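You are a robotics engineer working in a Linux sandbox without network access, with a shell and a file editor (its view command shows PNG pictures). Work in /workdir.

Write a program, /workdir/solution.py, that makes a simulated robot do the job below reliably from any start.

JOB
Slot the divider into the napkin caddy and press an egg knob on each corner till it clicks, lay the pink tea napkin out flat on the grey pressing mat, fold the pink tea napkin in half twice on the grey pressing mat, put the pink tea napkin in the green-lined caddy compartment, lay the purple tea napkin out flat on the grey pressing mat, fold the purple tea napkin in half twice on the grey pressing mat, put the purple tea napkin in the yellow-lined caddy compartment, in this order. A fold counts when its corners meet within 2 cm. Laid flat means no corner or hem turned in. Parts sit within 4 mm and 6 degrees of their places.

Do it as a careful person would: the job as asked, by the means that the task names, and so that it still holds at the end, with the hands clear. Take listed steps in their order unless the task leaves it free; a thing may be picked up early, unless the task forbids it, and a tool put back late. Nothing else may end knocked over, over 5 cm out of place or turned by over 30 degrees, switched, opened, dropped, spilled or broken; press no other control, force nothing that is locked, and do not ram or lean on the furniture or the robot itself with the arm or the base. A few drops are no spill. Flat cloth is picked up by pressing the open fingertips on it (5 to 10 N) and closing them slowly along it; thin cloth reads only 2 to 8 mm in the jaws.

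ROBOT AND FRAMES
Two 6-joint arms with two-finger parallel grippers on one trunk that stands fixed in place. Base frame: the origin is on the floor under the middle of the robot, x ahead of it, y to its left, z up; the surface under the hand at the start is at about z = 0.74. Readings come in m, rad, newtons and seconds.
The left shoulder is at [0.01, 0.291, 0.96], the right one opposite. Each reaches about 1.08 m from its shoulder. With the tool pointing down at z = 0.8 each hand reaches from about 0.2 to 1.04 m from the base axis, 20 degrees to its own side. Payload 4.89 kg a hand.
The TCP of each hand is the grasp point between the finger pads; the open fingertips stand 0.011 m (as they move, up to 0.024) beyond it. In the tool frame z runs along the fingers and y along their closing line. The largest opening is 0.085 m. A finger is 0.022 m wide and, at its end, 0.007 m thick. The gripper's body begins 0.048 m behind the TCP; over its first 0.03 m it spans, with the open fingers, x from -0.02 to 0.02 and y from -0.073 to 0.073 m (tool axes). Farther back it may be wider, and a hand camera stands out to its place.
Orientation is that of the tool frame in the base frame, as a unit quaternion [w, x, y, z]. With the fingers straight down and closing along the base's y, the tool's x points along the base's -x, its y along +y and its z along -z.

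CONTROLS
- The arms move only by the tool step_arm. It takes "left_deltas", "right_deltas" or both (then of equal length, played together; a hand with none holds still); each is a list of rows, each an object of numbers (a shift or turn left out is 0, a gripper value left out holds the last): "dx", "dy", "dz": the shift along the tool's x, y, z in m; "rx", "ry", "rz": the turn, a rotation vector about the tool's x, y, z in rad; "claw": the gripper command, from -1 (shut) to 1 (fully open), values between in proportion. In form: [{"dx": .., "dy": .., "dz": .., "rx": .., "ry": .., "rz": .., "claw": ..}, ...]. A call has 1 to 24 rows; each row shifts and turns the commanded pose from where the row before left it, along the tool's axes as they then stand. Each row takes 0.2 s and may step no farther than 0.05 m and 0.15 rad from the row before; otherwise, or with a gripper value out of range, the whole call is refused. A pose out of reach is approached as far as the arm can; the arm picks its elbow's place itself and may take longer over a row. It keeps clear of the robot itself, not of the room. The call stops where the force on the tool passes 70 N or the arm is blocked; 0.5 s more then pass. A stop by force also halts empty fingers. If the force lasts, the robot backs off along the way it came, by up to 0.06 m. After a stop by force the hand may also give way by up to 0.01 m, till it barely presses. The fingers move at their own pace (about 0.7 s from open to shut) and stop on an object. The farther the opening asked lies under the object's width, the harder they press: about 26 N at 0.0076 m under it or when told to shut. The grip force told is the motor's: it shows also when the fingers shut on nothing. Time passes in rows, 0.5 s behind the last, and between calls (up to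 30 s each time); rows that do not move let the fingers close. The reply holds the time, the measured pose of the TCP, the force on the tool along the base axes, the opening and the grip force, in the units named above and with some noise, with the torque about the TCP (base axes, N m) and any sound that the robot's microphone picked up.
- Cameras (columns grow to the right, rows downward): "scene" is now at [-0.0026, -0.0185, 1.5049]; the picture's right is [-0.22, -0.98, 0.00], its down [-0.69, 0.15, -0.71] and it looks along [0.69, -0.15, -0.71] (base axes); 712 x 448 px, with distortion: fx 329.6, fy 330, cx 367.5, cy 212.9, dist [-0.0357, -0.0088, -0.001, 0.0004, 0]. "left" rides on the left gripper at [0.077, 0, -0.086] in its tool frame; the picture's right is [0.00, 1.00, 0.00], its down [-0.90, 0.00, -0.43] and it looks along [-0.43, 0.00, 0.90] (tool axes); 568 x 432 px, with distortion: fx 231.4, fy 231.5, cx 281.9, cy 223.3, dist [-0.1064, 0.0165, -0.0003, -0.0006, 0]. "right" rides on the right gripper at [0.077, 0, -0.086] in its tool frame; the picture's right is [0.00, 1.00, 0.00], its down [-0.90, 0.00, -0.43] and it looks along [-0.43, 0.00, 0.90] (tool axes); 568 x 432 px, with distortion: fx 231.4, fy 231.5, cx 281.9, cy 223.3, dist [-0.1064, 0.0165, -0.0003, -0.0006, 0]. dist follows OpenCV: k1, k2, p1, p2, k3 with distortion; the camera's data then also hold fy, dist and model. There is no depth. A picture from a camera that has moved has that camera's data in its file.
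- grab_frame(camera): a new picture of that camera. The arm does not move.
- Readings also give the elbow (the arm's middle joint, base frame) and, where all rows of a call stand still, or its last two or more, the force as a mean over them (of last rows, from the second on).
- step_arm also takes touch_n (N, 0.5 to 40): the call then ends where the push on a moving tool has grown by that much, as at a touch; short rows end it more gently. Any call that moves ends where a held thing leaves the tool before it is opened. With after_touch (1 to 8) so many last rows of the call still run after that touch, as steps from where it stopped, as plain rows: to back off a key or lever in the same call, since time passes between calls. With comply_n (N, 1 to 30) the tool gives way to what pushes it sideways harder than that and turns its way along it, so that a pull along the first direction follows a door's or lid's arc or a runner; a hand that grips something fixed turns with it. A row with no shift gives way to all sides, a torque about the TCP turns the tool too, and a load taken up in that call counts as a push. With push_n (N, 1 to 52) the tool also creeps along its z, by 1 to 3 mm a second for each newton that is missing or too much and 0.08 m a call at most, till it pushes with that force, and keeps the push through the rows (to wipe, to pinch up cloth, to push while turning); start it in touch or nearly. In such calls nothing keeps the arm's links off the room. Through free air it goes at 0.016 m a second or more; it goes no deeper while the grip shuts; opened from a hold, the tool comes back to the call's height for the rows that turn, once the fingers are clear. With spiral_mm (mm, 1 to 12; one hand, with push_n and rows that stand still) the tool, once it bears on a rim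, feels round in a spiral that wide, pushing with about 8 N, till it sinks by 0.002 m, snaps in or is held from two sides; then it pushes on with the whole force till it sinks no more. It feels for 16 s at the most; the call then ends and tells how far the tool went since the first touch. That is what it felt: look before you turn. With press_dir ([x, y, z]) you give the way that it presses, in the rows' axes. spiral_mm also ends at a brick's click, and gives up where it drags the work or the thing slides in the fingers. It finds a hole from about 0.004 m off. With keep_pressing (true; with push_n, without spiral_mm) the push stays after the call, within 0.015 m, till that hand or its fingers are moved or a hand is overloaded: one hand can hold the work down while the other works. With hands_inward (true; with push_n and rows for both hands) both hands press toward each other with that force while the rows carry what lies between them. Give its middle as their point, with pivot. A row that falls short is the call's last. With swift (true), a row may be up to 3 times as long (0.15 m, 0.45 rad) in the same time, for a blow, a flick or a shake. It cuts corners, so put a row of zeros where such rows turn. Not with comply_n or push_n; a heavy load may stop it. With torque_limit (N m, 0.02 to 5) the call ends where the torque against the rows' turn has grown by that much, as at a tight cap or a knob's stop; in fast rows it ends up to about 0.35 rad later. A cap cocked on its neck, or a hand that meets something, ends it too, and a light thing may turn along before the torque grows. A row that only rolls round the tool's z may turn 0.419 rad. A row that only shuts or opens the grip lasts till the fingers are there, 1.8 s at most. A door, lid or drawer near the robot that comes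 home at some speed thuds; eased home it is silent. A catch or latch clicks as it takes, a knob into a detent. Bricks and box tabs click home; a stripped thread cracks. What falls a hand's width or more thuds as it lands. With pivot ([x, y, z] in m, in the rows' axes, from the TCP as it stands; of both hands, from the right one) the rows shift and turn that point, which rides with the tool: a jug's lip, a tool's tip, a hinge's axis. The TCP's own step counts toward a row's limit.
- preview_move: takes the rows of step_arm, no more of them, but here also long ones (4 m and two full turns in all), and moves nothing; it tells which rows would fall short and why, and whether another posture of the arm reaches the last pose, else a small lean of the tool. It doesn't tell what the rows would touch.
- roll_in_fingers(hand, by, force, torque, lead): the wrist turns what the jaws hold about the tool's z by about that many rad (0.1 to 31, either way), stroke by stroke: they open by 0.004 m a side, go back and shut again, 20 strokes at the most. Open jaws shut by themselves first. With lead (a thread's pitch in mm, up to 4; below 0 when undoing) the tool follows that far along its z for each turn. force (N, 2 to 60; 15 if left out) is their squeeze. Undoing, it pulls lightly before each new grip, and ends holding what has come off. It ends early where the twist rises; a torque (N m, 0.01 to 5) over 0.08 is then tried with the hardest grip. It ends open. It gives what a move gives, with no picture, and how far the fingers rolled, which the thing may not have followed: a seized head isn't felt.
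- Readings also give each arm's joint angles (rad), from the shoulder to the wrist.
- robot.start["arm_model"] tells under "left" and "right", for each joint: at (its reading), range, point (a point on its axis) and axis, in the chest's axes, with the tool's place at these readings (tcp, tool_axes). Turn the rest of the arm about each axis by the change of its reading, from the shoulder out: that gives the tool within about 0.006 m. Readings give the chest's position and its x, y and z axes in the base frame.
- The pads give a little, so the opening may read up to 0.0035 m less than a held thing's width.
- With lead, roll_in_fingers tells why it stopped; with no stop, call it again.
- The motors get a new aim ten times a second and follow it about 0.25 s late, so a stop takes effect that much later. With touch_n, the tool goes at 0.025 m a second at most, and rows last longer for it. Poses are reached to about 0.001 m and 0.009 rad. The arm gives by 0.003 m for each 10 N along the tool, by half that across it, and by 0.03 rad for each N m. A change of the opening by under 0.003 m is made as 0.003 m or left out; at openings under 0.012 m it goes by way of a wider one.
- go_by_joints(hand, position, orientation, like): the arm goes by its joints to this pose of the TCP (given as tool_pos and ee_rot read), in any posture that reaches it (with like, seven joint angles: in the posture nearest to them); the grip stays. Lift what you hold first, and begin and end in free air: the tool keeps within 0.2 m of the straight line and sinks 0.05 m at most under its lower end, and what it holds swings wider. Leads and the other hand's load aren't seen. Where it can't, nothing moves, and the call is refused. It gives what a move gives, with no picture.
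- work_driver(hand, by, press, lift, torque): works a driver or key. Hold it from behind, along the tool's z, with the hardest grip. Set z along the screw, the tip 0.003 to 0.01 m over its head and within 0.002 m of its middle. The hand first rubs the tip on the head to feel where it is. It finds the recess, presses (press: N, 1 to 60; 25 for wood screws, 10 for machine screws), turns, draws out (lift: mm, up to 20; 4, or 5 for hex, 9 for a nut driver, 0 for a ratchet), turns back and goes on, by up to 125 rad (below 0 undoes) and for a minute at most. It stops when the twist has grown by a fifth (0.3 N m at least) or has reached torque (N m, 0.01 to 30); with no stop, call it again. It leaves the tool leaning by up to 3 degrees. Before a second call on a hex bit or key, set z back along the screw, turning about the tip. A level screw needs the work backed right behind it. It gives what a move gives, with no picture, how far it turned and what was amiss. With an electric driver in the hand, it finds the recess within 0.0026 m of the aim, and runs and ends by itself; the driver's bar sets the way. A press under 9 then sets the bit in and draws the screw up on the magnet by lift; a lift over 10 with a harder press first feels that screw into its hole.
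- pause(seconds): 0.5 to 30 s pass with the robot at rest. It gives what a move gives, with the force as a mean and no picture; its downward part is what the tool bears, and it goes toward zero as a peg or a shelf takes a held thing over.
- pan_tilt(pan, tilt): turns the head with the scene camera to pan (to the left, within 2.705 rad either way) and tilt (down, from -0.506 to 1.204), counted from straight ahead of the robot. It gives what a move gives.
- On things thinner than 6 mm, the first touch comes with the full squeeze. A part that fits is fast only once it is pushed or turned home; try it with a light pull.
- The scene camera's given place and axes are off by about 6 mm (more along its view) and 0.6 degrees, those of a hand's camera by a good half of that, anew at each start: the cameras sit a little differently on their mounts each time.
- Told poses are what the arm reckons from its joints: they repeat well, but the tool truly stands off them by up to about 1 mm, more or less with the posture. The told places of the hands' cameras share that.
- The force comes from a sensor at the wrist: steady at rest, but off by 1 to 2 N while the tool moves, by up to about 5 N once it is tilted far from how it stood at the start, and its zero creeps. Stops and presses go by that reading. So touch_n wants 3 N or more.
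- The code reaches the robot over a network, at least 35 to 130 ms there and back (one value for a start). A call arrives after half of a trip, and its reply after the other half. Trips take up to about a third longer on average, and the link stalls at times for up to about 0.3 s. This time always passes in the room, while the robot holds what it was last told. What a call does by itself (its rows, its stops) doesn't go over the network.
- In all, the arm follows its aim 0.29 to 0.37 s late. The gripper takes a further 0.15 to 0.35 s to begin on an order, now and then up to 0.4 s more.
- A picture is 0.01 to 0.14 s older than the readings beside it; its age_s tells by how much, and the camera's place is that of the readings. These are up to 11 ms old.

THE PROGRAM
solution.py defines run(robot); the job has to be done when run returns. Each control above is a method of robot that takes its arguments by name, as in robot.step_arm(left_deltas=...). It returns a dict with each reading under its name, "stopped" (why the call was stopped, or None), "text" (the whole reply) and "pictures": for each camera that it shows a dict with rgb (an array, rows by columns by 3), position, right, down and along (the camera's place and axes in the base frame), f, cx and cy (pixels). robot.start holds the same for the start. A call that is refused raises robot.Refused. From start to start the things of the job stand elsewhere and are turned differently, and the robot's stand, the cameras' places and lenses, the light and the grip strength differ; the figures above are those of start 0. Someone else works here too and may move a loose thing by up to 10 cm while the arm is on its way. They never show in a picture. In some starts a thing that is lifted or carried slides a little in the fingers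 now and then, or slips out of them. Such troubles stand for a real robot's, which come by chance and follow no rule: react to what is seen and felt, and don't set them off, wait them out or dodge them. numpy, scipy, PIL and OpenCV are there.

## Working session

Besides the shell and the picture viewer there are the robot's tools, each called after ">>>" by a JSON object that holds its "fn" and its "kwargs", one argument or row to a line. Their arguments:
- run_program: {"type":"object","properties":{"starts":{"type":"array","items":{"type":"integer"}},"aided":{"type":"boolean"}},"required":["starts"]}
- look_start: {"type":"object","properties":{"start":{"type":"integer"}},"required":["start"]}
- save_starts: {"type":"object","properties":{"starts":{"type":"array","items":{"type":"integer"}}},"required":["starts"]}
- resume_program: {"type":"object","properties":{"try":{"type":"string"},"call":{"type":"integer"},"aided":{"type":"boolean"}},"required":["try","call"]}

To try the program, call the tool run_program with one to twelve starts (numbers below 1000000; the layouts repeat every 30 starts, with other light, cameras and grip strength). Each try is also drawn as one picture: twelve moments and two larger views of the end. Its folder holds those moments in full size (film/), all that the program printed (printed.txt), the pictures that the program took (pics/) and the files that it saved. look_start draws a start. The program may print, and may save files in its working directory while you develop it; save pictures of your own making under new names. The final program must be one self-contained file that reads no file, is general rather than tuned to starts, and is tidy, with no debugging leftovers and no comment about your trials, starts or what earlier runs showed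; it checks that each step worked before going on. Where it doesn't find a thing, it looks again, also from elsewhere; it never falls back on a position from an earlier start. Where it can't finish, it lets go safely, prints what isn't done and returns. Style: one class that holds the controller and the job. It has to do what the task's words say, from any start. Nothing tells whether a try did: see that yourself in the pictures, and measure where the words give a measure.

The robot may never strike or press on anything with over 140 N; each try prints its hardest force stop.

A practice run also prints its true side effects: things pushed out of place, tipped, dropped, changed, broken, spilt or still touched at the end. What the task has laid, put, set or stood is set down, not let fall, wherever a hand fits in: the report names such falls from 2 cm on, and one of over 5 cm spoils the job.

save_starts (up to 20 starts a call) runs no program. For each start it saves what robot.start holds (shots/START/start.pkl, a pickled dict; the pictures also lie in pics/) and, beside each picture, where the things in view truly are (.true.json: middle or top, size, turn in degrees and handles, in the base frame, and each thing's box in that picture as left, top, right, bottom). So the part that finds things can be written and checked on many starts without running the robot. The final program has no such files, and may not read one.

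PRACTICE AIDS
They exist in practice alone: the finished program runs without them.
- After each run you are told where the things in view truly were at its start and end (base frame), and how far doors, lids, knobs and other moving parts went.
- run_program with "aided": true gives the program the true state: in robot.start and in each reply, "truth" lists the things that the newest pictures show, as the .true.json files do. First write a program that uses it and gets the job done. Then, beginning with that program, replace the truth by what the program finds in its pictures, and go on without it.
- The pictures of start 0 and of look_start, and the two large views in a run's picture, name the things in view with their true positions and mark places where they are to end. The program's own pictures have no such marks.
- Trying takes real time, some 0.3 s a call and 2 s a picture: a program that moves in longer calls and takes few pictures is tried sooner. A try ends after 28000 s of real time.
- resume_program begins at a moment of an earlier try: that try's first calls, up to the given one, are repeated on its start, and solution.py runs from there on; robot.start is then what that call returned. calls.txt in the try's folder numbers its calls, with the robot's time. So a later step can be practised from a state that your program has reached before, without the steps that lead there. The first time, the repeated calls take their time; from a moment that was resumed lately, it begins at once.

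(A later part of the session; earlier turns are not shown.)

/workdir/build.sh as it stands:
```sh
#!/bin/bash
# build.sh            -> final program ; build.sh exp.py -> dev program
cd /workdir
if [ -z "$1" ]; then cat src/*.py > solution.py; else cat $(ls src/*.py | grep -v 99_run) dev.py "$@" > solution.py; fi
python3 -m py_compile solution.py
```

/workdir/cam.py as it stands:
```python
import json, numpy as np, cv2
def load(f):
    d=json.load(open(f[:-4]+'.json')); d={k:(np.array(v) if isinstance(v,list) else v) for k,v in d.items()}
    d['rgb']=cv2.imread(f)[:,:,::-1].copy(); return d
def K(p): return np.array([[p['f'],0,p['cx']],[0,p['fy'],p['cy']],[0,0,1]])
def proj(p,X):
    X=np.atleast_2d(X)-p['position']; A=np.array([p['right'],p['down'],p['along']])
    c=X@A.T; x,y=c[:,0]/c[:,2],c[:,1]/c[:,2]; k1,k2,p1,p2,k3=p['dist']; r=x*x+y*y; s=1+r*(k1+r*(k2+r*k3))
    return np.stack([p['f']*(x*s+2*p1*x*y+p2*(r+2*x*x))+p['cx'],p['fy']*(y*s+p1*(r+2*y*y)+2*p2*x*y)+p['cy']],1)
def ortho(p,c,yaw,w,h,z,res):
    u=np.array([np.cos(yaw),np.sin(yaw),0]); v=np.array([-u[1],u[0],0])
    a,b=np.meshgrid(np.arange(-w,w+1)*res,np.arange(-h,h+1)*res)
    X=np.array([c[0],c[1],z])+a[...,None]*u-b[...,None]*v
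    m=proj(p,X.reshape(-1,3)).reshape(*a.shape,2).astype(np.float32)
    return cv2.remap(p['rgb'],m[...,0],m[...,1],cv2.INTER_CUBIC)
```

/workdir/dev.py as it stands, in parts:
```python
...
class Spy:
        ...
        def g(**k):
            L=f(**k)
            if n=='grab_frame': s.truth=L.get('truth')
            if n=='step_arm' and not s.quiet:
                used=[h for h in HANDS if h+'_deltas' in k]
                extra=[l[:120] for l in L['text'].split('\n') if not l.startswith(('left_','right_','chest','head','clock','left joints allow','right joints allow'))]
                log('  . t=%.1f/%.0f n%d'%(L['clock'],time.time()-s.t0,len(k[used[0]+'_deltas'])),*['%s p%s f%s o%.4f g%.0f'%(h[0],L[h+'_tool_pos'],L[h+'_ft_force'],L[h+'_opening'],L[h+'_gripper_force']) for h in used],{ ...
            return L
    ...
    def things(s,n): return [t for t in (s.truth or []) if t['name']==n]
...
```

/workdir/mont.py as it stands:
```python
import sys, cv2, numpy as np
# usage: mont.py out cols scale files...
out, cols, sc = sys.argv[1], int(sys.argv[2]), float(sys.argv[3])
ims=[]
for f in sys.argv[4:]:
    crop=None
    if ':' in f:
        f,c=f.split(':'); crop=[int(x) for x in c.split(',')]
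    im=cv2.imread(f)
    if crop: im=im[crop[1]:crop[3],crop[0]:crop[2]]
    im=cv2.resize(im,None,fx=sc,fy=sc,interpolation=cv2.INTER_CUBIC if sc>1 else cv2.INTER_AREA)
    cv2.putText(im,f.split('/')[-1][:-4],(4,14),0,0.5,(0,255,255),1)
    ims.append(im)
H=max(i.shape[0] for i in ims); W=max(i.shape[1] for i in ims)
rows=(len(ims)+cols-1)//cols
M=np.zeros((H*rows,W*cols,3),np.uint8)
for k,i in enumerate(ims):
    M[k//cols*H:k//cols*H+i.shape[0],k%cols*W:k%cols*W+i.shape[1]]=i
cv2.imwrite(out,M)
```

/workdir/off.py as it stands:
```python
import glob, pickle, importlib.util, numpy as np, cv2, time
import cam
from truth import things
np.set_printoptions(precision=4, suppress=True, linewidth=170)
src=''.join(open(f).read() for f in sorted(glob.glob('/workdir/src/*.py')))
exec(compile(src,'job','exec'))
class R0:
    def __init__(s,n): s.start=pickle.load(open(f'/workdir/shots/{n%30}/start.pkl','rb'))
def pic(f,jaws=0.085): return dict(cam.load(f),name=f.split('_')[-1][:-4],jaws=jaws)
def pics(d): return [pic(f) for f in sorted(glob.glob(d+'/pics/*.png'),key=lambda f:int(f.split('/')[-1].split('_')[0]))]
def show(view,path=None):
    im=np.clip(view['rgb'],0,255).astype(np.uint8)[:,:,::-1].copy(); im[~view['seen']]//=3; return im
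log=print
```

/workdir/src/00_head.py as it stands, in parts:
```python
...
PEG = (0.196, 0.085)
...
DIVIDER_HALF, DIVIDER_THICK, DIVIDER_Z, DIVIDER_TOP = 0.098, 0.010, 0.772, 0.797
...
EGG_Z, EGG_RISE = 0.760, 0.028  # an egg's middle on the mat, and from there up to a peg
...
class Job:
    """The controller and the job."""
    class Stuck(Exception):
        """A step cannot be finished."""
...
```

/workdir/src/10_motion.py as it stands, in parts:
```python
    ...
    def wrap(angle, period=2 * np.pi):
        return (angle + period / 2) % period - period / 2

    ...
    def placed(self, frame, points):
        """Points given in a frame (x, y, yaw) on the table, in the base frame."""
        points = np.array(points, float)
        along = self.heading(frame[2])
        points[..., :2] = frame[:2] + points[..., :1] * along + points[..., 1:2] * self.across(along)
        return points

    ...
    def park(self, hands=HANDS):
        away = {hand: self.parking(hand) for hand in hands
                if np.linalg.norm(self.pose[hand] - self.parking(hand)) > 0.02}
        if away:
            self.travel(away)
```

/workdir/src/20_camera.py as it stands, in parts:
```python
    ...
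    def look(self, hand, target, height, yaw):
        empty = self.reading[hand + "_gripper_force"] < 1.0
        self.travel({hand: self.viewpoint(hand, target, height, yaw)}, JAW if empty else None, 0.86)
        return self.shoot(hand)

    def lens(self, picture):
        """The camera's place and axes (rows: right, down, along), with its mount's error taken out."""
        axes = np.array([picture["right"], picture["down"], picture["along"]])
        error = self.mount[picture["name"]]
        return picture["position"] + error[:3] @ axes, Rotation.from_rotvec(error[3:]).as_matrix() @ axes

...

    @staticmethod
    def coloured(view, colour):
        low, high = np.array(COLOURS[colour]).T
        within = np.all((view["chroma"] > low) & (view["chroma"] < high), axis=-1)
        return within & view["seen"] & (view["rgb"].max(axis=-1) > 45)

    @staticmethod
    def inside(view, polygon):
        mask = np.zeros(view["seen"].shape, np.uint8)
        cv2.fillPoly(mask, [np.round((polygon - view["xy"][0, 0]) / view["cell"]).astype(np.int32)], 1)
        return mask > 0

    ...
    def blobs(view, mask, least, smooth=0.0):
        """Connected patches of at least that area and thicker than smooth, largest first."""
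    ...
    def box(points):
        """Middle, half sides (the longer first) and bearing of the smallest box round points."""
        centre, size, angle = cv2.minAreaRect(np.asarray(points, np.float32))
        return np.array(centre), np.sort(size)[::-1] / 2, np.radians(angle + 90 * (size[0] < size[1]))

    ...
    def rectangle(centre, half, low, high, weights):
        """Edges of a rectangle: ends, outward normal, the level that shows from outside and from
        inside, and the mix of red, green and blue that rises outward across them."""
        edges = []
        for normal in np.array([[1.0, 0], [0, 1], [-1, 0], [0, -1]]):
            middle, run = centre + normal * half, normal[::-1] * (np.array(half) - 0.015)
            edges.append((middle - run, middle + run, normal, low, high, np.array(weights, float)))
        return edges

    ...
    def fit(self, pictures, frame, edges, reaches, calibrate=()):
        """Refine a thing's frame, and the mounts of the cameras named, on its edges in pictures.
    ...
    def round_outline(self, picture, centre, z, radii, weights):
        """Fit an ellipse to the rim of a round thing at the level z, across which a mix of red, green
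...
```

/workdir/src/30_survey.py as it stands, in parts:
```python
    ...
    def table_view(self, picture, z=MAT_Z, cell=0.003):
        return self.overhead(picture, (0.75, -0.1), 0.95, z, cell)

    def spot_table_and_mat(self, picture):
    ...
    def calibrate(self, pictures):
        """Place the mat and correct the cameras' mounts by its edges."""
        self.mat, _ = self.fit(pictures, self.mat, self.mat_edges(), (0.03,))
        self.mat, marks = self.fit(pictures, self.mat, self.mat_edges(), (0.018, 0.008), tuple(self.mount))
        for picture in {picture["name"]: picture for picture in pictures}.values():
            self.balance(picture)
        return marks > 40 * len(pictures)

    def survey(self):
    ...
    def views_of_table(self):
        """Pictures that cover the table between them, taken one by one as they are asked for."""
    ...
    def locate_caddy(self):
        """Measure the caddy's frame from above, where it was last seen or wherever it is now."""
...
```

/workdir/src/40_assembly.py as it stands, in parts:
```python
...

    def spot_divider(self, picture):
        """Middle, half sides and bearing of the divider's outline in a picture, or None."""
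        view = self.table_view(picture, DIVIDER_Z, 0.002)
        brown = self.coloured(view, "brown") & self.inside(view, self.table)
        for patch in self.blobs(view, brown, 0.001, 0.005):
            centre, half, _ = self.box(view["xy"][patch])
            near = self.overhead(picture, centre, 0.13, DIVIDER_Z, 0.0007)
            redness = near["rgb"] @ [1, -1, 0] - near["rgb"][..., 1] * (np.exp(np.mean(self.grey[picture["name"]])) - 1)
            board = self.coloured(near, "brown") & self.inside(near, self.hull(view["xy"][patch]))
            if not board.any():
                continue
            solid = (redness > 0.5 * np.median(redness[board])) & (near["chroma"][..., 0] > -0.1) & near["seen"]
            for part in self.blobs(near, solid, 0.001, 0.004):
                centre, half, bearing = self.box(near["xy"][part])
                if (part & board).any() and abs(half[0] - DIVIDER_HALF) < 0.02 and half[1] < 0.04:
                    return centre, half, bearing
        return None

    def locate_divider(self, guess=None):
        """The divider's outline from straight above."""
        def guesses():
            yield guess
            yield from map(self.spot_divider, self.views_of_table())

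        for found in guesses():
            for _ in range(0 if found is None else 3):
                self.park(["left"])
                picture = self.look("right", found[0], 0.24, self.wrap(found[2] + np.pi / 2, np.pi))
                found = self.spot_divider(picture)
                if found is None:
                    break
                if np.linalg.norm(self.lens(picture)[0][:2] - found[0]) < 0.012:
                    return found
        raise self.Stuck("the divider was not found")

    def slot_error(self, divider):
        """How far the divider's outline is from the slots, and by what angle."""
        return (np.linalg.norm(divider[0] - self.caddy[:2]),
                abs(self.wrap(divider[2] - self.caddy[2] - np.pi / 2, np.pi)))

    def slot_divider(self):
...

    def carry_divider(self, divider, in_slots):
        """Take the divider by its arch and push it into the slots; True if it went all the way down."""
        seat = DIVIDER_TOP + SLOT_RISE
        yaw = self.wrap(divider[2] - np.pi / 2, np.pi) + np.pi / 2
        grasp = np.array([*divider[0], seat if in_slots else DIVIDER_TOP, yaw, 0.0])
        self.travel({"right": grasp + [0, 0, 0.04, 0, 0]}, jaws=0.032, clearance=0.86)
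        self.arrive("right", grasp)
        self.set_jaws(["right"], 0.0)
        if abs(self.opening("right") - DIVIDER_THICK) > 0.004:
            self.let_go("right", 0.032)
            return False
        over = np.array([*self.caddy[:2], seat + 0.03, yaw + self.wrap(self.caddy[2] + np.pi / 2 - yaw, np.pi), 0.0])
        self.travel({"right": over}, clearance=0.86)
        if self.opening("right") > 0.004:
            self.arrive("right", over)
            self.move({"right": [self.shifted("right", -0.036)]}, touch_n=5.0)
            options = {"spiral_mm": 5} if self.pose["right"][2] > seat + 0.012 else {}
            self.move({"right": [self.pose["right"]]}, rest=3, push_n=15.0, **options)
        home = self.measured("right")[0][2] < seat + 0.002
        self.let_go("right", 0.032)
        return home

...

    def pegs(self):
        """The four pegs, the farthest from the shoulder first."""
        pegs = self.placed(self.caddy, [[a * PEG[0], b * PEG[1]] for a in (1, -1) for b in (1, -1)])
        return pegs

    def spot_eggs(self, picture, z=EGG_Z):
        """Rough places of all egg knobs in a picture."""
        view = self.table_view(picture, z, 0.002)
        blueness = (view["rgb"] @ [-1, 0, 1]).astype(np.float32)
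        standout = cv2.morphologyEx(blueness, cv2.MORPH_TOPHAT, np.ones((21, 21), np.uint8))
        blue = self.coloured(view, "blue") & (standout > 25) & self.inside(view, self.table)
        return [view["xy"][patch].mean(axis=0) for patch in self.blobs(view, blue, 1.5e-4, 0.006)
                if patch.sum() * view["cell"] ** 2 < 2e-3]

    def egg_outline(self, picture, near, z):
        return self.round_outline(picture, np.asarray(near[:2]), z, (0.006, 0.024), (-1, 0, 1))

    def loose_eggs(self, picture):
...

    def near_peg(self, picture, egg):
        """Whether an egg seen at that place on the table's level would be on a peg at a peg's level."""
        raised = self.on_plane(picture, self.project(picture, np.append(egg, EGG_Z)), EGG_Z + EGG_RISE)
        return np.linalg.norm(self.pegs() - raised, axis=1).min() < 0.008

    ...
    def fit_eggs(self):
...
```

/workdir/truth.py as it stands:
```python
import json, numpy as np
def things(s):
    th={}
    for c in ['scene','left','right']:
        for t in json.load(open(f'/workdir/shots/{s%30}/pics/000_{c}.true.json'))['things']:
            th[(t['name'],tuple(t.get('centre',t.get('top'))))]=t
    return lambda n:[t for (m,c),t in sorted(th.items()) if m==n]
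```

View /workdir/tmp/a.png

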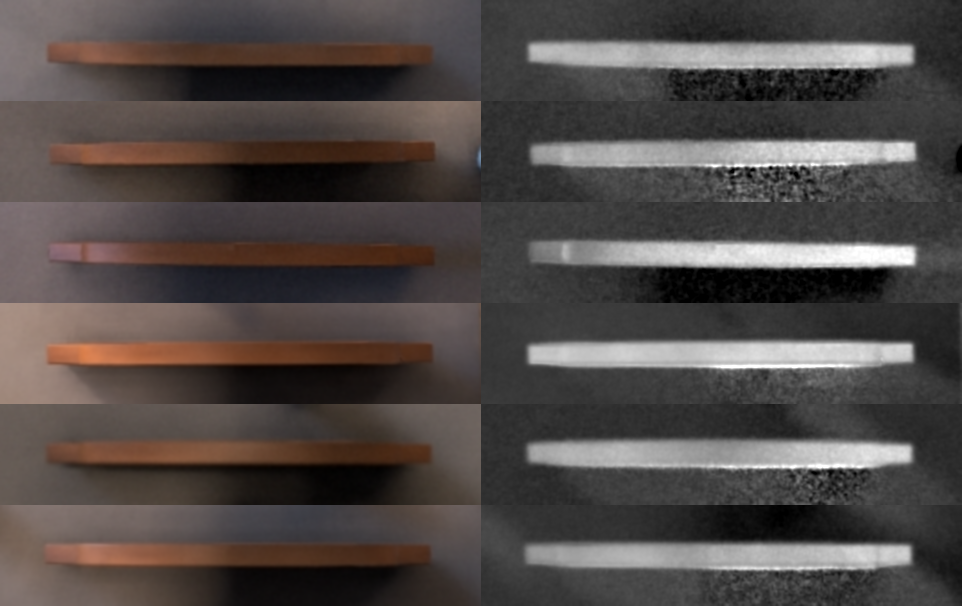

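```bash
cd /workdir && python3 - <<'EOF'
import re
s=open('src/20_camera.py').read()
s=s.replace("normal[::-1] * (np.array(half) - 0.015)","normal[::-1] * np.maximum(np.array(half) - 0.015, 0.003)")
open('src/20_camera.py','w').write(s)
s=open('src/40_assembly.py').read()
a=s.index("    def spot_divider"); b=s.index("    def carry_divider")
s=s[:a]+'''    def spot_divider(self, picture):
        """The divider's rough frame and half width in a picture, or None."""
        view = self.table_view(picture, DIVIDER_Z, 0.002)
        brown = self.coloured(view, "brown") & self.inside(view, self.table)
        for patch in self.blobs(view, brown, 0.001, 0.005):
            centre, half, bearing = self.box(view["xy"][patch])
            if 0.6 < half[0] / DIVIDER_HALF < 1.3 and half[1] < 0.04:
                return np.array([*centre, bearing]), half[1]
        return None

    def locate_divider(self, guess=None):
        """The standing divider's frame, from straight above."""
        def guesses():
            yield guess
            for found in map(self.spot_divider, self.views_of_table()):
                yield found and found[0]

        edges = self.rectangle(np.zeros(2), (DIVIDER_HALF, DIVIDER_THICK / 2), DIVIDER_Z, DIVIDER_Z, (-1, 1, 0))
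        for frame in guesses():
            for _ in range(0 if frame is None else 3):
                self.park(["left"])
                picture = self.look("right", frame, 0.24, self.wrap(frame[2] + np.pi / 2, np.pi))
                found = self.spot_divider(picture)
                if found is None:
                    break
                frame, marks = self.fit([picture], found[0], edges, (0.03, 0.012, 0.008))
                if np.linalg.norm(self.lens(picture)[0][:2] - found[0][:2]) < 0.015 and found[1] > 0.018:
                    raise self.Stuck("the divider lies on its side")
                if np.linalg.norm(self.lens(picture)[0][:2] - frame[:2]) < 0.012 and marks > 50:
                    return frame
        raise self.Stuck("the divider was not found")

    def slot_divider(self):
        divider, home = None, False
        for _ in range(6):
            self.locate_caddy()
            divider = self.locate_divider(divider)
            slots = self.caddy + [0, 0, np.pi / 2]
            gap = np.linalg.norm(divider[:2] - slots[:2])
            log('divider', divider, 'slots', slots, home)
            if home and gap < 0.003 and abs(self.wrap(divider[2] - slots[2], np.pi)) < 0.04:
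                return
            home = self.carry_divider(divider, in_slots=gap < 0.03)
            divider = slots
        raise self.Stuck("the divider does not sit in its slots")

'''+s[b:]
s=s.replace("grasp = np.array([*divider[0], seat","grasp = np.array([*divider[:2], seat")
a=s.index("    def pegs(self)"); b=s.index("    def near_peg")
s=s[:a]+'''    def pegs(self):
        return self.placed(self.caddy, [[a * PEG[0], b * PEG[1]] for a in (1, -1) for b in (1, -1)])

    def spot_eggs(self, picture, z=EGG_Z):
        """Rough places of all egg knobs in a picture."""
        view = self.table_view(picture, z, 0.002)
        blueness = (view["rgb"] @ [-1, 0, 1]).astype(np.float32)
        standout = cv2.morphologyEx(blueness, cv2.MORPH_TOPHAT, np.ones((21, 21), np.uint8))
        blue = self.coloured(view, "blue") & (standout > 25) & self.inside(view, self.table)
        return [view["xy"][patch].mean(axis=0) for patch in self.blobs(view, blue, 1.5e-4, 0.006)
                if patch.sum() * view["cell"] ** 2 < 2e-3 and np.median(view["chroma"][patch][:, 0]) < -0.04]

    def egg_outline(self, picture, near, z):
        outline = self.round_outline(picture, np.asarray(near[:2]), z, (0.006, 0.024), (-1, 0, 1))
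        return outline if outline and 0.010 < outline[1][1] < 0.0145 else None

'''+s[b:]
open('src/40_assembly.py','w').write(s)
EOF
cat > t1.py <<'EOF'
from off import *
for s in (0,4,5,13,17,28):
    P=pics(f'runs/011_start{s}')[3:]; g=things(s); j=Job(R0(s)); t=time.time()
    j.spot_table_and_mat(P[5]); j.calibrate(P[2:9]); d=g('caddy divider')[0]
    edges = j.rectangle(np.zeros(2), (DIVIDER_HALF, DIVIDER_THICK / 2), DIVIDER_Z, DIVIDER_Z, (-1, 1, 0))
    for p in (P[5],P[7],P[9]):
        t=time.time(); f=j.spot_divider(p); print(s,p['name'],None if f is None else ((f[0][:2]-d['centre'][:2])*1000,f[1]*1000,np.degrees(j.wrap(f[0][2]-np.radians(d['yaw']),np.pi)).round(1)),time.time()-t)
    fr,m=j.fit([p],f[0],edges,(0.03,0.012,0.008)); print('   fit',(fr[:2]-d['centre'][:2])*1000,np.degrees(j.wrap(fr[2]-np.radians(d['yaw']),np.pi)).round(1),m)
    e=[]
    T=np.array([t['centre'][:2] for t in g('egg knob')])
    for p in P[2:9]+[P[9]]:
        B=j.spot_eggs(p); O=[j.egg_outline(p,b,EGG_Z) for b in B]
        d=np.array([o[0]-T[np.argmin(np.linalg.norm(T-o[0],axis=1))] for o in O if o]); e.append((p['name'][0],len(B),len(d),(d.mean(0)*1000).round(1).tolist()))
    print('   eggs',e)
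EOF
python3 t1.py 2>&1 | grep -v -i warn
```

```text
0 scene (array([3., 3.]), np.float64(29.000014066696167), np.float64(0.0)) 0.31137752532958984
0 right (array([ 4., -1.]), np.float64(10.000020265579224), np.float64(0.0)) 0.25055980682373047
0 right (array([3., 0.]), np.float64(4.999995231628418), np.float64(0.0)) 0.24956083297729492
   fit [1.6914 0.1662] 0.3 120
   eggs [('l', 4, 4, [1.7, 0.6]), ('l', 4, 4, [1.6, 0.4]), ('l', 4, 4, [1.6, 0.3]), ('s', 4, 4, [0.1, 1.2]), ('r', 4, 4, [1.4, 0.7]), ('r', 4, 4, [1.3, 0.4]), ('r', 4, 4, [1.0, 0.1]), ('r', 3, 3, [1.6, 0.3])]
4 scene (array([ 2.3584, -0.6249]), np.float64(26.024233549833298), np.float64(-1.1)) 0.2198019027709961
4 right (array([ 2.744 , -1.6951]), np.float64(10.380580089986324), np.float64(-0.7)) 0.23021149635314941
4 right (array([ 2.0519, -6.0987]), np.float64(5.574025213718414), np.float64(-1.1)) 0.21551942825317383
   fit [  2.9421 -21.2981] -0.5 83
   eggs [('l', 4, 4, [0.2, 0.6]), ('l', 4, 4, [0.3, 0.1]), ('l', 4, 4, [0.9, 0.3]), ('s', 4, 4, [-0.7, 0.2]), ('r', 4, 4, [0.0, 0.4]), ('r', 4, 4, [0.6, 0.2]), ('r', 4, 4, [0.3, -0.6]), ('r', 2, 2, [0.8, -0.3])]
5 scene (array([-0.6,  2.2]), np.float64(20.124632865190506), np.float64(0.6)) 0.19516754150390625
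5 right (array([100., 517.]), np.float64(31.000003218650818), np.float64(64.0)) 0.22216224670410156
5 right (array([ 4.4, -6.8]), np.float64(5.3665898740291595), np.float64(0.6)) 0.19558405876159668
   fit [ 0.9165 -0.1173] 0.5 114
   eggs [('l', 4, 4, [0.0, 0.0]), ('l', 4, 4, [-0.0, -0.3]), ('l', 4, 4, [0.2, -0.0]), ('s', 4, 4, [0.2, -0.5]), ('r', 4, 4, [-0.1, -0.5]), ('r', 4, 4, [0.2, -0.1]), ('r', 4, 4, [0.3, -0.3]), ('r', 3, 3, [1.3, 0.1])]
13 scene (array([0.7402, 2.3935]), np.float64(32.83973038196564), np.float64(0.4)) 0.2611372470855713
13 right (array([ 91., 585.]), np.float64(27.000006288290024), np.float64(89.0)) 0.24095582962036133
13 right (array([0., 1.]), np.float64(5.9999823570251465), np.float64(-1.0)) 0.2356243133544922
   fit [-0.1157  0.3274] -0.3 120
   eggs [('l', 4, 4, [-0.6, 0.1]), ('l', 4, 4, [-0.4, 0.1]), ('l', 4, 4, [-0.3, 0.2]), ('s', 4, 4, [-1.2, 0.7]), ('r', 4, 4, [-0.7, 0.0]), ('r', 4, 4, [-0.2, 0.2]), ('r', 4, 4, [-0.6, -0.1]), ('r', 2, 2, [-0.4, 0.0])]
17 scene (array([ 0.6851, -0.4332]), np.float64(27.16687321662903), np.float64(-0.3)) 0.25692129135131836
17 right (array([ 1.6725, -1.1869]), np.float64(12.709819711744785), np.float64(-0.3)) 0.2552177906036377
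17 right (array([-0.2513, -0.0312]), np.float64(6.3278554007411), np.float64(-0.4)) 0.25032544136047363
   fit [-0.7118  0.7987] 0.1 114
   eggs [('l', 4, 4, [-1.6, 1.2]), ('l', 4, 4, [-1.4, 0.4]), ('l', 4, 4, [-0.9, 0.6]), ('s', 5, 5, [-39.3, -64.2]), ('r', 4, 3, [-2.0, 0.4]), ('r', 4, 4, [-1.3, 0.6]), ('r', 4, 4, [-1.1, 0.3]), ('r', 2, 2, [-1.0, 0.6])]
28 scene (array([1.5466, 1.6509]), np.float64(29.477031901478767), np.float64(-0.1)) 0.300076961517334
28 right (array([ 1.23  , -5.9867]), np.float64(5.3948997519910336), np.float64(-0.7)) 0.2436821460723877
28 right (array([ 1.1327, -3.9912]), np.float64(5.65412687137723), np.float64(-0.2)) 0.2365400791168213
   fit [-0.5296  1.4266] 0.0 120
   eggs [('l', 4, 4, [-0.8, 1.4]), ('l', 4, 4, [-0.5, 1.3]), ('l', 4, 4, [-0.7, 1.1]), ('s', 4, 4, [-1.9, 1.9]), ('r', 4, 4, [-0.8, 1.0]), ('r', 4, 4, [-0.6, 1.2]), ('r', 4, 3, [-0.7, 1.2]), ('r', 4, 4, [-0.6, 1.3])]
```

```bash
cd /workdir && python3 - <<'EOF'
s=open('src/40_assembly.py').read()
a=s.index("    def spot_divider"); b=s.index("    def slot_divider")
s=s[:a]+'''    def spot_divider(self, picture, near):
        """Rough frame and half width of the brown board nearest to a place in a picture, or None."""
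        view = self.table_view(picture, DIVIDER_Z, 0.002)
        brown = self.coloured(view, "brown") & self.inside(view, self.table, -0.015)
        boxes = [self.box(view["xy"][patch]) for patch in self.blobs(view, brown, 0.001, 0.005)]
        boards = [(np.array([*centre, bearing]), half[1]) for centre, half, bearing in boxes
                  if 0.6 < half[0] / DIVIDER_HALF < 1.3 and half[1] < 0.04]
        return min(boards, key=lambda board: np.linalg.norm(board[0][:2] - near[:2]), default=None)

    def locate_divider(self, guess=None):
        """The standing divider's frame, from straight above."""
        def guesses():
            yield guess
            for picture in self.views_of_table():
                found = self.spot_divider(picture, self.mat)
                yield found and found[0]

        edges = self.rectangle(np.zeros(2), (DIVIDER_HALF, DIVIDER_THICK / 2), DIVIDER_Z, DIVIDER_Z, (-1, 1, 0))
        for frame in guesses():
            for _ in range(0 if frame is None else 3):
                self.park(["left"])
                picture = self.look("right", frame, 0.24, self.wrap(frame[2] + np.pi / 2, np.pi))
                found = self.spot_divider(picture, frame)
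                if found is None:
                    break
                frame, marks = self.fit([picture], found[0], edges, (0.016, 0.008))
                if np.linalg.norm(self.lens(picture)[0][:2] - frame[:2]) < 0.012:
                    if found[1] > 0.018:
                        raise self.Stuck("the divider lies on its side")
                    if marks > 50:
                        return frame
        raise self.Stuck("the divider was not found")

'''+s[b:]
s=s.replace("(standout > 25) & self.inside(view, self.table)","(standout > 25) & self.inside(view, self.table, -0.005)")
open('src/40_assembly.py','w').write(s)
s=open('src/20_camera.py').read()
a=s.index("    @staticmethod\n    def inside"); b=s.index("    @staticmethod\n    def blobs")
s=s[:a]+'''    @staticmethod
    def inside(view, polygon, margin=0.0):
        """The part of a map that lies in a polygon, grown or shrunk by a margin."""
        mask = np.zeros(view["seen"].shape, np.uint8)
        corners = [np.round((polygon - view["xy"][0, 0]) / view["cell"]).astype(np.int32)]
        cv2.fillPoly(mask, corners, 1)
        if margin:
            cv2.polylines(mask, corners, True, int(margin > 0), max(round(2 * abs(margin) / view["cell"]), 1))
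        return mask > 0

'''+s[b:]
open('src/20_camera.py','w').write(s)
EOF
sed -i 's/f=j.spot_divider(p)/f=j.spot_divider(p,j.mat)/; s/(0.03,0.012,0.008)/(0.016,0.008)/' t1.py; python3 t1.py 2>&1 | grep fit
cat > e4.py <<'EOF'
def run(robot):
    r=Spy(robot); j=Job(r)
    try:
        j.survey(); log('mat',j.mat,j.mount)
        j.slot_divider(); print('divider done',r.pause(seconds=0.5)['clock'])
        j.fit_eggs(); j.park(); print('eggs done',r.pause(seconds=0.5)['clock'])
    except Job.Stuck as e:
        print('STUCK',e)
EOF
./build.sh e4.py
```

```text
   fit [1.6935 0.1758] 0.3 120
   fit [ 0.5843 -0.7488] -0.6 118
   fit [ 0.9137 -0.1172] 0.5 114
   fit [-0.1201  0.3298] -0.3 120
   fit [-0.716   0.7989] 0.1 114
   fit [-0.5327  1.4244] 0.0 120
```

>>> {"fn": "run_program", "kwargs": {
  "starts": [0,2,13]
}}

```text
start 0: the program ran to its end; ended at 145 s after 81 calls; force stops 0; side effects: none; picture: runs/012_start0/film.png
truly, at the start (base frame, m): napkin caddy middle [0.802, -0.688, 0.76], turned 112.0 degrees; caddy divider middle [0.772, -0.32, 0.771], turned -90.0 degrees; egg knob middle [0.674, -0.368, 0.76], turned -83.0 degrees; egg knob middle [0.857, -0.403, 0.76], turned -33.0 degrees; egg knob middle [0.615, -0.31, 0.76], turned 168.0 degrees; egg knob middle [0.827, -0.196, 0.76], turned -70.0 degrees; tea napkin middle [0.609, 0.068, 0.763], its own corners [[0.644, 0.151, 0.741], [0.631, 0.048, 0.741], [0.604, -0.032, 0.742], [0.643, 0.07, 0.794]], 17% lying open; grey pressing mat top [0.703, -0.308, 0.745], turned -90.0 degrees; green-lined caddy compartment top [0.892, -0.652, 0.748], turned 112.0 degrees; tea napkin middle [0.905, 0.035, 0.754], its own corners [[0.802, 0.122, 0.749], [0.829, 0.036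, 0.742], [1.003, -0.017, 0.741], [0.987, 0.09, 0.741]], 31% lying open; yellow-lined caddy compartment top [0.713, -0.723, 0.748], turned 112.0 degrees
truly, at the end (base frame, m): napkin caddy middle [0.802, -0.688, 0.76], turned 112.0 degrees; egg knob middle [0.674, -0.368, 0.76], turned -83.0 degrees; egg knob middle [0.857, -0.403, 0.76], turned -33.0 degrees; egg knob middle [0.615, -0.31, 0.76], turned 168.0 degrees; egg knob middle [0.827, -0.196, 0.76], turned -70.0 degrees; tea napkin middle [0.609, 0.068, 0.763], its own corners [[0.644, 0.151, 0.741], [0.631, 0.048, 0.741], [0.604, -0.032, 0.742], [0.643, 0.07, 0.794]], 17% lying open; grey pressing mat top [0.703, -0.308, 0.745], turned -90.0 degrees; green-lined caddy compartment top [0.892, -0.652, 0.748], turned 112.0 degrees; tea napkin middle [0.905, 0.035, 0.754], its own corners [[0.802, 0.122, 0.749], [0.829, 0.036, 0.742], [1.003, -0.017, 0.741], [0.987, 0.09, 0.741]], 31% lying open; yellow-lined caddy compartment top [0.713, -0.723, 0.748], turned 112.0 degrees; bud vase middle [1.07, 0.34, 0.815], turned -70.0 degrees
STUCK the divider was not found

start 2: the program ran to its end; ended at 197 s after 125 calls; force stops 0; side effects: none; picture: runs/012_start2/film.png
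truly, at the start (base frame, m): napkin caddy middle [0.704, -0.336, 0.76], turned -97.0 degrees; caddy divider middle [0.677, -0.044, 0.771], turned -86.0 degrees; egg knob middle [0.633, -0.05, 0.76], turned 84.0 degrees; egg knob middle [0.46, 0.0, 0.76], turned 44.0 degrees; egg knob middle [0.568, -0.091, 0.76], turned 28.0 degrees; egg knob middle [0.632, 0.128, 0.76], turned -126.0 degrees; tea napkin middle [0.491, 0.344, 0.76], its own corners [[0.537, 0.441, 0.742], [0.51, 0.34, 0.741], [0.443, 0.229, 0.741], [0.511, 0.358, 0.785]], 20% lying open; grey pressing mat top [0.603, -0.008, 0.745], turned -90.0 degrees; green-lined caddy compartment top [0.609, -0.324, 0.748], turned -97.0 degrees; tea napkin middle [0.789, 0.329, 0.757], its own corners [[0.682, 0.341, 0.752], [0.764, 0.299, 0.741], [0.88, 0.268, 0.741], [0.781, 0.383, 0.741]], 19% lying open; yellow-lined caddy compartment top [0.8, -0.347, 0.748], turned -97.0 degrees
truly, at the end (base frame, m): napkin caddy middle [0.704, -0.336, 0.76], turned -97.0 degrees; caddy divider middle [0.705, -0.336, 0.778], turned -97.0 degrees; egg knob middle [0.633, -0.049, 0.76], turned 85.0 degrees; egg knob middle [0.597, -0.072, 0.756], turned 106.0 degrees; egg knob middle [0.568, -0.091, 0.76], turned 25.0 degrees; egg knob middle [0.632, 0.128, 0.76], turned -126.0 degrees; tea napkin middle [0.491, 0.344, 0.76], its own corners [[0.537, 0.441, 0.742], [0.51, 0.34, 0.741], [0.443, 0.229, 0.741], [0.511, 0.358, 0.785]], 20% lying open; grey pressing mat top [0.603, -0.008, 0.745], turned -90.0 degrees; green-lined caddy compartment top [0.609, -0.324, 0.748], turned -97.0 degrees; tea napkin middle [0.789, 0.329, 0.757], its own corners [[0.682, 0.341, 0.752], [0.764, 0.299, 0.741], [0.88, 0.268,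 0.741], [0.781, 0.383, 0.741]], 19% lying open; yellow-lined caddy compartment top [0.8, -0.347, 0.748], turned -97.0 degrees
divider done 101.6
STUCK an egg knob did not click on

start 13: the program ran to its end; ended at 131 s after 82 calls; force stops 0; side effects: none; picture: runs/012_start13/film.png
truly, at the start (base frame, m): napkin caddy middle [0.895, -0.465, 0.76], turned -81.0 degrees; caddy divider middle [0.81, -0.212, 0.771], turned -89.0 degrees; egg knob middle [0.734, -0.165, 0.76], turned -4.0 degrees; egg knob middle [0.657, -0.118, 0.76], turned -159.0 degrees; egg knob middle [0.656, -0.212, 0.76], turned 10.0 degrees; egg knob middle [0.879, -0.218, 0.76], turned -106.0 degrees; tea napkin middle [0.615, 0.203, 0.759], its own corners [[0.631, 0.309, 0.745], [0.652, 0.184, 0.741], [0.594, 0.086, 0.741], [0.58, 0.136, 0.767]], 21% lying open; grey pressing mat top [0.753, -0.158, 0.745], turned -90.0 degrees; green-lined caddy compartment top [0.8, -0.48, 0.748], turned -81.0 degrees; tea napkin middle [0.898, 0.156, 0.756], its own corners [[0.797, 0.238, 0.755], [0.843, 0.17, 0.741], [0.996, 0.114, 0.741], [0.98, 0.231, 0.741]], 29% lying open; yellow-lined caddy compartment top [0.989, -0.45, 0.748], turned -81.0 degrees
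truly, at the end (base frame, m): napkin caddy middle [0.895, -0.465, 0.76], turned -81.0 degrees; caddy divider middle [0.895, -0.466, 0.778], turned -81.0 degrees; egg knob middle [0.734, -0.165, 0.76], turned -4.0 degrees; egg knob middle [0.657, -0.118, 0.76], turned -159.0 degrees; egg knob middle [0.656, -0.212, 0.76], turned 10.0 degrees; egg knob middle [0.879, -0.218, 0.76], turned -106.0 degrees; tea napkin middle [0.615, 0.203, 0.759], its own corners [[0.631, 0.309, 0.745], [0.652, 0.184, 0.741], [0.594, 0.086, 0.741], [0.58, 0.136, 0.767]], 21% lying open; grey pressing mat top [0.753, -0.158, 0.745], turned -90.0 degrees; green-lined caddy compartment top [0.8, -0.48, 0.748], turned -81.0 degrees; tea napkin middle [0.898, 0.156, 0.756], its own corners [[0.797, 0.238, 0.755], [0.843, 0.17, 0.741], [0.996, 0.114, 0.741], [0.98, 0.231, 0.741]], 29% lying open; yellow-lined caddy compartment top [0.989, -0.45, 0.748], turned -81.0 degrees
STUCK the divider was not found
```

```bash
cd /workdir; grep -v '^  \. ' runs/012_start0/log.txt; grep -n 'push_n\|touch_n' runs/012_start0/log.txt | cut -c1-260; echo; grep -v '^  \. ' runs/012_start2/log.txt; grep -n -A1 'push_n\|touch_n' runs/012_start2/log.txt | cut -c1-260; ls runs/012_start0/pics runs/012_start2/pics
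```

```text
mat [ 0.7044 -0.3072 -0.0007] {'scene': array([ 0.0051, -0.0009, -0.0011,  0.0055,  0.0025, -0.0018]), 'left': array([ 0.0026, -0.0004, -0.0027,  0.006 ,  0.0031,  0.0005]), 'right': array([ 0.0005, -0.0014, -0.0013, -0.0025,  0.0011, -0.0009])}
divider [ 0.7736 -0.3193  1.5753] slots [ 0.8038 -0.6867  1.9499] False
25:  . t=64.6/46 n1 r p[0.8038, -0.6873, 0.8223] f[-1.3, 0.3, -0.8] o0.0101 g25 {'touch_n': 5.0} ['stopped in row 1 (right hand): the force on the tool changed by as much as was asked; the commanded pose now lies on the']
26:  . t=67.8/49 n4 r p[0.8034, -0.6862, 0.813] f[-0.4, 0.1, 1.5] o0.0101 g26 {'push_n': 15.0, 'spiral_mm': 5} ['the right tool went since the first touch: [-0.0002, 0.0005, -0.0068]', 'stopped in row 4 (right hand): it sank and bears again, or is held from tw

mat [ 0.6039 -0.0084 -0.0033] {'scene': array([ 0.0029, -0.0063, -0.0058,  0.0025, -0.0008,  0.007 ]), 'left': array([ 0.001 ,  0.0031,  0.0033,  0.002 , -0.0008,  0.0002]), 'right': array([ 0.0017,  0.0056,  0.0037, -0.0004,  0.0046, -0.0043])}
divider [ 0.677  -0.0432  1.6431] slots [ 0.7048 -0.336   4.5859] False
divider [ 0.6841 -0.0797  1.6194] slots [ 0.7049 -0.3361  4.5864] False
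divider [ 0.7049 -0.3356  1.4441] slots [ 0.7049 -0.3364  4.5863] True
egg [0.4601 0.0004] [0.0125 0.0124] grip [0.0003 0.     0.0147] taken [-0.0027 -0.0014  0.015 ] carried [-0.0024  0.0005  0.015 ] peg [ 0.5008 -0.3943] [0.001  0.0018]
egg [0.4598 0.0025] [0.0125 0.0125] grip [-0.      0.      0.0154] taken [-0.0015 -0.0005  0.015 ] carried None peg [ 0.5013 -0.3944] [0.0014 0.0014]
39:  . t=89.5/62 n1 r p[0.7045, -0.3363, 0.8032] f[-0.3, -0.1, 1.1] o0.0099 g39 {'touch_n': 5.0} ['stopped in row 1 (right hand): the force on the tool changed by as much as was asked; the commanded pose now lies on the']
40:  . t=91.0/64 n4 r p[0.7045, -0.3363, 0.8031] f[-3.1, 0.1, 14.4] o0.0099 g39 {'push_n': 15.0} 
41-  . t=93.0/65 n1 r p[0.7045, -0.3362, 0.7972] f[-0.8, -0.5, 0.6] o0.0320 g0  
--
54:  . t=121.2/89 n1 r p[0.4605, 0.0007, 0.7735] f[-0.1, -0.5, 1.5] o0.0238 g39 {'touch_n': 3.0} ['stopped in row 1 (right hand): the force on the tool changed by as much as was asked; the commanded pose now lies on the']
55-  . t=122.8/90 n1 r p[0.4605, 0.0007, 0.7735] f[-0.3, -0.3, 1.0] o0.0465 g0  
runs/012_start0/pics:
000_left.json
000_left.png
000_right.json
000_right.png
000_scene.json
000_scene.png
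002_scene.json
002_scene.png
005_left.json
005_left.png
007_left.json
007_left.png
010_left.json
010_left.png
014_right.json
014_right.png
016_right.json
016_right.png
019_right.json
019_right.png
021_scene.json
021_scene.png
023_right.json
023_right.png
026_scene.json
026_scene.png
028_right.json
028_right.png
048_right.json
048_right.png
051_right.json
051_right.png
053_right.json
053_right.png
055_right.json
055_right.png
058_scene.json
058_scene.png
060_right.json
060_right.png
063_right.json
063_right.png
065_right.json
065_right.png
068_right.json
068_right.png
070_right.json
070_right.png
073_right.json
073_right.png
075_right.json
075_right.png
077_right.json
077_right.png
080_right.json
080_right.png
082_right.json
082_right.png
085_right.json
085_right.png
087_right.json
087_right.png
089_right.json
089_right.png
093_left.json
093_left.png
097_right.json
097_right.png
100_left.json
100_left.png

runs/012_start2/pics:
000_left.json
000_left.png
000_right.json
000_right.png
000_scene.json
000_scene.png
002_scene.json
002_scene.png
004_left.json
004_left.png
007_left.json
007_left.png
009_left.json
009_left.png
013_right.json
013_right.png
016_right.json
016_right.png
018_right.json
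018_right.png
021_scene.json
021_scene.png
023_right.json
023_right.png
026_scene.json
026_scene.png
028_right.json
028_right.png
041_right.json
041_right.png
043_right.json
043_right.png
046_right.json
046_right.png
048_right.json
048_right.png
069_right.json
069_right.png
072_right.json
072_right.png
075_right.json
075_right.png
078_right.json
078_right.png
082_right.json
082_right.png
085_right.json
085_right.png
092_right.json
092_right.png
095_right.json
095_right.png
097_right.json
097_right.png
103_right.json
103_right.png
108_right.json
108_right.png
110_right.json
110_right.png
112_right.json
112_right.png
117_right.json
117_right.png
119_right.json
119_right.png
122_right.json
122_right.png
124_right.json
124_right.png
126_right.json
126_right.png
131_right.json
131_right.png
135_right.json
135_right.png
138_right.json
138_right.png
140_right.json
140_right.png
145_right.json
145_right.png
150_right.json
150_right.png
```

```bash
cd /workdir && cat runs/012_start0/log.txt | cut -c1-330 | sed -n 14,32p; echo; cat runs/012_start2/log.txt | cut -c1-250 | sed -n 14,75p; python3 mont.py tmp/a.png 3 0.9 runs/012_start0/pics/{048,051,053}_right.png runs/012_start2/pics/{028,041,043}_right.png
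```

```text
divider [ 0.7736 -0.3193  1.5753] slots [ 0.8038 -0.6867  1.9499] False
  . t=50.4/37 n15 r p[0.7733, -0.3186, 0.837] f[-0.2, 0.0, 0.2] o0.0315 g0  
  . t=51.6/37 n2 r p[0.7737, -0.3188, 0.7967] f[-0.4, 0.0, 0.3] o0.0315 g0  
  . t=52.7/38 n2 r p[0.7735, -0.3199, 0.797] f[0.0, 0.2, 0.3] o0.0315 g0  
  . t=53.9/39 n2 r p[0.7738, -0.3189, 0.797] f[-0.2, 0.2, 0.1] o0.0315 g0  
  . t=55.4/39 n1 r p[0.7738, -0.3189, 0.7967] f[-0.4, 0.4, -0.2] o0.0101 g26  
  . t=58.6/42 n12 r p[0.8041, -0.686, 0.8364] f[-0.3, 0.7, -0.1] o0.0101 g25  
  . t=59.7/43 n2 r p[0.8042, -0.686, 0.8362] f[-0.4, 0.5, -0.2] o0.0101 g26  
  . t=60.9/44 n2 r p[0.8039, -0.6872, 0.8337] f[-0.8, 0.0, -0.3] o0.0101 g25  
  . t=62.0/44 n2 r p[0.8031, -0.6859, 0.8347] f[-0.3, 0.2, -0.7] o0.0101 g25  
  . t=63.2/45 n2 r p[0.8039, -0.6872, 0.8335] f[-0.2, 0.1, -0.6] o0.0101 g26  
  . t=64.6/46 n1 r p[0.8038, -0.6873, 0.8223] f[-1.3, 0.3, -0.8] o0.0101 g25 {'touch_n': 5.0} ['stopped in row 1 (right hand): the force on the tool changed by as much as was asked; the commanded pose now lies on the']
  . t=67.8/49 n4 r p[0.8034, -0.6862, 0.813] f[-0.4, 0.1, 1.5] o0.0101 g26 {'push_n': 15.0, 'spiral_mm': 5} ['the right tool went since the first touch: [-0.0002, 0.0005, -0.0068]', 'stopped in row 4 (right hand): it sank and bears again, or is held from two sides; the commanded pose is now the measure']
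  . t=69.5/50 n1 r p[0.8031, -0.6862, 0.8121] f[-0.5, 0.1, 0.1] o0.0319 g0  
  . t=70.8/51 n3 r p[0.8041, -0.6864, 0.8628] f[-0.2, -0.1, -0.9] o0.0319 g0  
  . t=73.7/52 n6 r p[0.7804, -0.6269, 0.9482] f[-0.4, -0.4, -0.1] o0.0853 g0  
  . t=77.7/55 n15 r p[0.8634, -0.6635, 0.8881] f[-1.0, -0.3, 0.1] o0.0853 g0  
  . t=79.7/57 n4 r p[0.878, -0.6904, 0.8886] f[-0.5, 0.3, -0.6] o0.0853 g0  
  . t=81.5/59 n4 r p[0.878, -0.6911, 0.8885] f[-0.4, -0.2, 0.1] o0.0853 g0  

divider [ 0.677  -0.0432  1.6431] slots [ 0.7048 -0.336   4.5859] False
  . t=48.6/35 n15 r p[0.6769, -0.0438, 0.8364] f[-1.1, -0.5, 0.7] o0.0320 g0  
  . t=49.7/36 n2 r p[0.677, -0.0436, 0.7961] f[-0.1, -0.4, 1.5] o0.0320 g0  
  . t=50.8/36 n2 r p[0.677, -0.0438, 0.797] f[-0.2, -0.6, 0.9] o0.0320 g0  
  . t=51.9/37 n2 r p[0.6768, -0.0428, 0.7971] f[0.1, -0.1, 0.9] o0.0320 g0  
  . t=53.2/38 n1 r p[0.6768, -0.0428, 0.7971] f[-0.4, -0.4, 0.6] o0.0099 g39  
  . t=55.0/39 n11 r p[0.6899, -0.1705, 0.8604] f[-0.5, 0.0, 0.6] o0.0000 g31  ['stopped in row 6 (right hand): the held thing left the tool; the commanded pose is now the measured one']
  . t=56.5/40 n1 r p[0.6898, -0.1703, 0.8605] f[-0.5, 0.1, 0.5] o0.0320 g0  
  . t=57.9/40 n3 r p[0.69, -0.1703, 0.9103] f[-0.2, -0.7, 0.2] o0.0320 g0  
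  . t=60.8/42 n6 r p[0.7123, -0.2717, 0.9495] f[0.1, 0.2, 0.6] o0.0848 g0  
  . t=64.8/44 n15 r p[0.7691, -0.3441, 0.8893] f[-0.4, 0.5, 0.4] o0.0848 g0  
  . t=67.5/47 n8 r p[0.751, -0.1186, 0.8889] f[-0.5, -0.2, 0.7] o0.0848 g0  
  . t=69.4/48 n4 r p[0.7489, -0.0773, 0.8893] f[-0.3, -0.1, 0.9] o0.0848 g0  
divider [ 0.6841 -0.0797  1.6194] slots [ 0.7049 -0.3361  4.5864] False
  . t=74.1/52 n15 r p[0.6846, -0.0796, 0.837] f[-0.4, 0.3, 0.3] o0.0317 g0  
  . t=75.2/52 n2 r p[0.6848, -0.0796, 0.7976] f[-0.6, -0.7, 0.3] o0.0317 g0  
  . t=76.3/53 n2 r p[0.6839, -0.0798, 0.7964] f[-0.5, -0.9, 0.1] o0.0317 g0  
  . t=77.5/54 n2 r p[0.6836, -0.0796, 0.7976] f[-0.7, -0.3, 0.0] o0.0317 g0  
  . t=78.6/54 n2 r p[0.6845, -0.0798, 0.7966] f[-0.6, -0.5, 0.6] o0.0317 g0  
  . t=80.1/55 n1 r p[0.6844, -0.0798, 0.7963] f[-0.5, -0.2, 0.7] o0.0099 g39  
  . t=82.8/58 n10 r p[0.7053, -0.3366, 0.8329] f[-0.6, -0.2, 0.1] o0.0099 g39  
  . t=83.9/58 n2 r p[0.7053, -0.3364, 0.833] f[-0.6, 0.0, 0.1] o0.0099 g38  
  . t=85.0/59 n2 r p[0.7056, -0.3363, 0.8335] f[-1.0, -0.1, -0.1] o0.0099 g39  
  . t=86.1/60 n2 r p[0.7045, -0.3357, 0.834] f[-0.6, 0.0, -0.2] o0.0099 g38  
  . t=87.2/61 n2 r p[0.7046, -0.3362, 0.8344] f[-0.4, -0.2, 0.2] o0.0099 g39  
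  . t=89.5/62 n1 r p[0.7045, -0.3363, 0.8032] f[-0.3, -0.1, 1.1] o0.0099 g39 {'touch_n': 5.0} ['stopped in row 1 (right hand): the force on the tool changed by as much as was asked; the commanded pose now lies on the']
  . t=91.0/64 n4 r p[0.7045, -0.3363, 0.8031] f[-3.1, 0.1, 14.4] o0.0099 g39 {'push_n': 15.0} 
  . t=93.0/65 n1 r p[0.7045, -0.3362, 0.7972] f[-0.8, -0.5, 0.6] o0.0320 g0  
  . t=94.3/66 n3 r p[0.7049, -0.3359, 0.847] f[0.3, -0.6, -0.4] o0.0320 g0  
  . t=96.2/67 n6 r p[0.7133, -0.272, 0.9486] f[-0.5, -0.9, 0.5] o0.0851 g0  
  . t=100.2/70 n15 r p[0.7691, -0.3436, 0.8882] f[-0.2, 0.0, 0.8] o0.0851 g0  
divider [ 0.7049 -0.3356  1.4441] slots [ 0.7049 -0.3364  4.5863] True
  . t=104.8/73 n12 r p[0.6619, 0.0199, 0.9679] f[-0.4, -0.6, 0.4] o0.0851 g0  
  . t=107.2/75 n7 r p[0.514, 0.0365, 0.8182] f[-0.3, -0.2, 0.8] o0.0851 g0  
  . t=109.3/77 n5 r p[0.4602, 0.0002, 0.8145] f[-0.3, -1.0, 0.5] o0.0465 g0  
  . t=110.4/78 n2 r p[0.4605, 0.0005, 0.7747] f[0.0, -0.5, 1.4] o0.0465 g0  
  . t=112.6/79 n1 r p[0.4606, 0.0005, 0.7747] f[0.1, -0.4, 0.8] o0.0248 g39  
  . t=116.0/83 n13 r p[0.5003, -0.3966, 0.8509] f[0.0, 0.0, 1.1] o0.0244 g38  
egg [0.4601 0.0004] [0.0125 0.0124] grip [0.0003 0.     0.0147] taken [-0.0027 -0.0014  0.015 ] carried [-0.0024  0.0005  0.015 ] peg [ 0.5008 -0.3943] [0.001  0.0018]
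  . t=119.3/87 n13 r p[0.4599, 0.0004, 0.7942] f[-0.3, -0.6, 0.3] o0.0238 g39  
  . t=121.2/89 n1 r p[0.4605, 0.0007, 0.7735] f[-0.1, -0.5, 1.5] o0.0238 g39 {'touch_n': 3.0} ['stopped in row 1 (right hand): the force on the tool changed by as much as was asked; the commanded pose now lies on the']
  . t=122.8/90 n1 r p[0.4605, 0.0007, 0.7735] f[-0.3, -0.3, 1.0] o0.0465 g0  
  . t=124.1/91 n3 r p[0.46, 0.0003, 0.8237] f[-0.1, -0.5, 0.1] o0.0465 g0  
  . t=127.1/93 n11 r p[0.7132, -0.2733, 0.9474] f[-0.1, 0.2, 0.4] o0.0851 g0  
  . t=130.2/95 n11 r p[0.6613, 0.0186, 0.9685] f[-0.6, -0.4, 0.6] o0.0851 g0  
  . t=132.7/98 n7 r p[0.5138, 0.0373, 0.8186] f[0.0, -0.3, 0.8] o0.0851 g0  
  . t=134.9/100 n5 r p[0.4596, 0.0006, 0.8147] f[-0.5, -0.4, 0.9] o0.0465 g0  
  . t=136.1/101 n2 r p[0.4598, 0.0009, 0.7748] f[-0.6, -0.6, 0.4] o0.0465 g0  
  . t=137.2/101 n2 r p[0.4597, 0.0019, 0.7747] f[-0.3, -0.5, 0.3] o0.0465 g0  
  . t=138.7/103 n1 r p[0.4597, 0.0019, 0.7746] f[-0.1, -0.4, 0.9] o0.0238 g39  
  . t=140.3/104 n1 r p[0.4597, 0.0019, 0.7747] f[-0.2, -0.3, 0.7] o0.0455 g0  
  . t=141.6/105 n3 r p[0.4603, 0.002, 0.8248] f[0.1, -0.5, 0.2] o0.0455 g0  
  . t=144.7/107 n12 r p[0.7143, -0.2722, 0.9495] f[-0.5, -0.1, 0.4] o0.0851 g0  
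  . t=147.9/109 n11 r p[0.6622, 0.0204, 0.9693] f[-0.3, -0.8, 0.6] o0.0851 g0  
  . t=150.4/112 n7 r p[0.5139, 0.0393, 0.8193] f[-0.2, 0.4, 0.8] o0.0851 g0  
  . t=152.6/114 n5 r p[0.4597, 0.0022, 0.8153] f[-0.3, -0.4, 0.5] o0.0465 g0  
  . t=153.7/115 n2 r p[0.46, 0.0022, 0.7754] f[-0.3, 0.0, 1.2] o0.0465 g0  
  . t=155.2/116 n1 r p[0.4601, 0.0022, 0.7755] f[-0.5, -0.6, 1.1] o0.0238 g39  
  . t=158.6/120 n13 r p[0.5004, -0.3963, 0.8521] f[-0.3, -0.1, 1.0] o0.0238 g39  
egg [0.4598 0.0025] [0.0125 0.0125] grip [-0.      0.      0.0154] taken [-0.0015 -0.0005  0.015 ] carried None peg [ 0.5013 -0.3944] [0.0014 0.0014]
  . t=162.6/125 n16 r p[0.7133, -0.2717, 0.949] f[-0.9, -0.1, 0.9] o0.0238 g38  
  . t=165.8/129 n11 r p[0.662, 0.0197, 0.9687] f[-0.4, 0.3, 1.4] o0.0224 g39  
```

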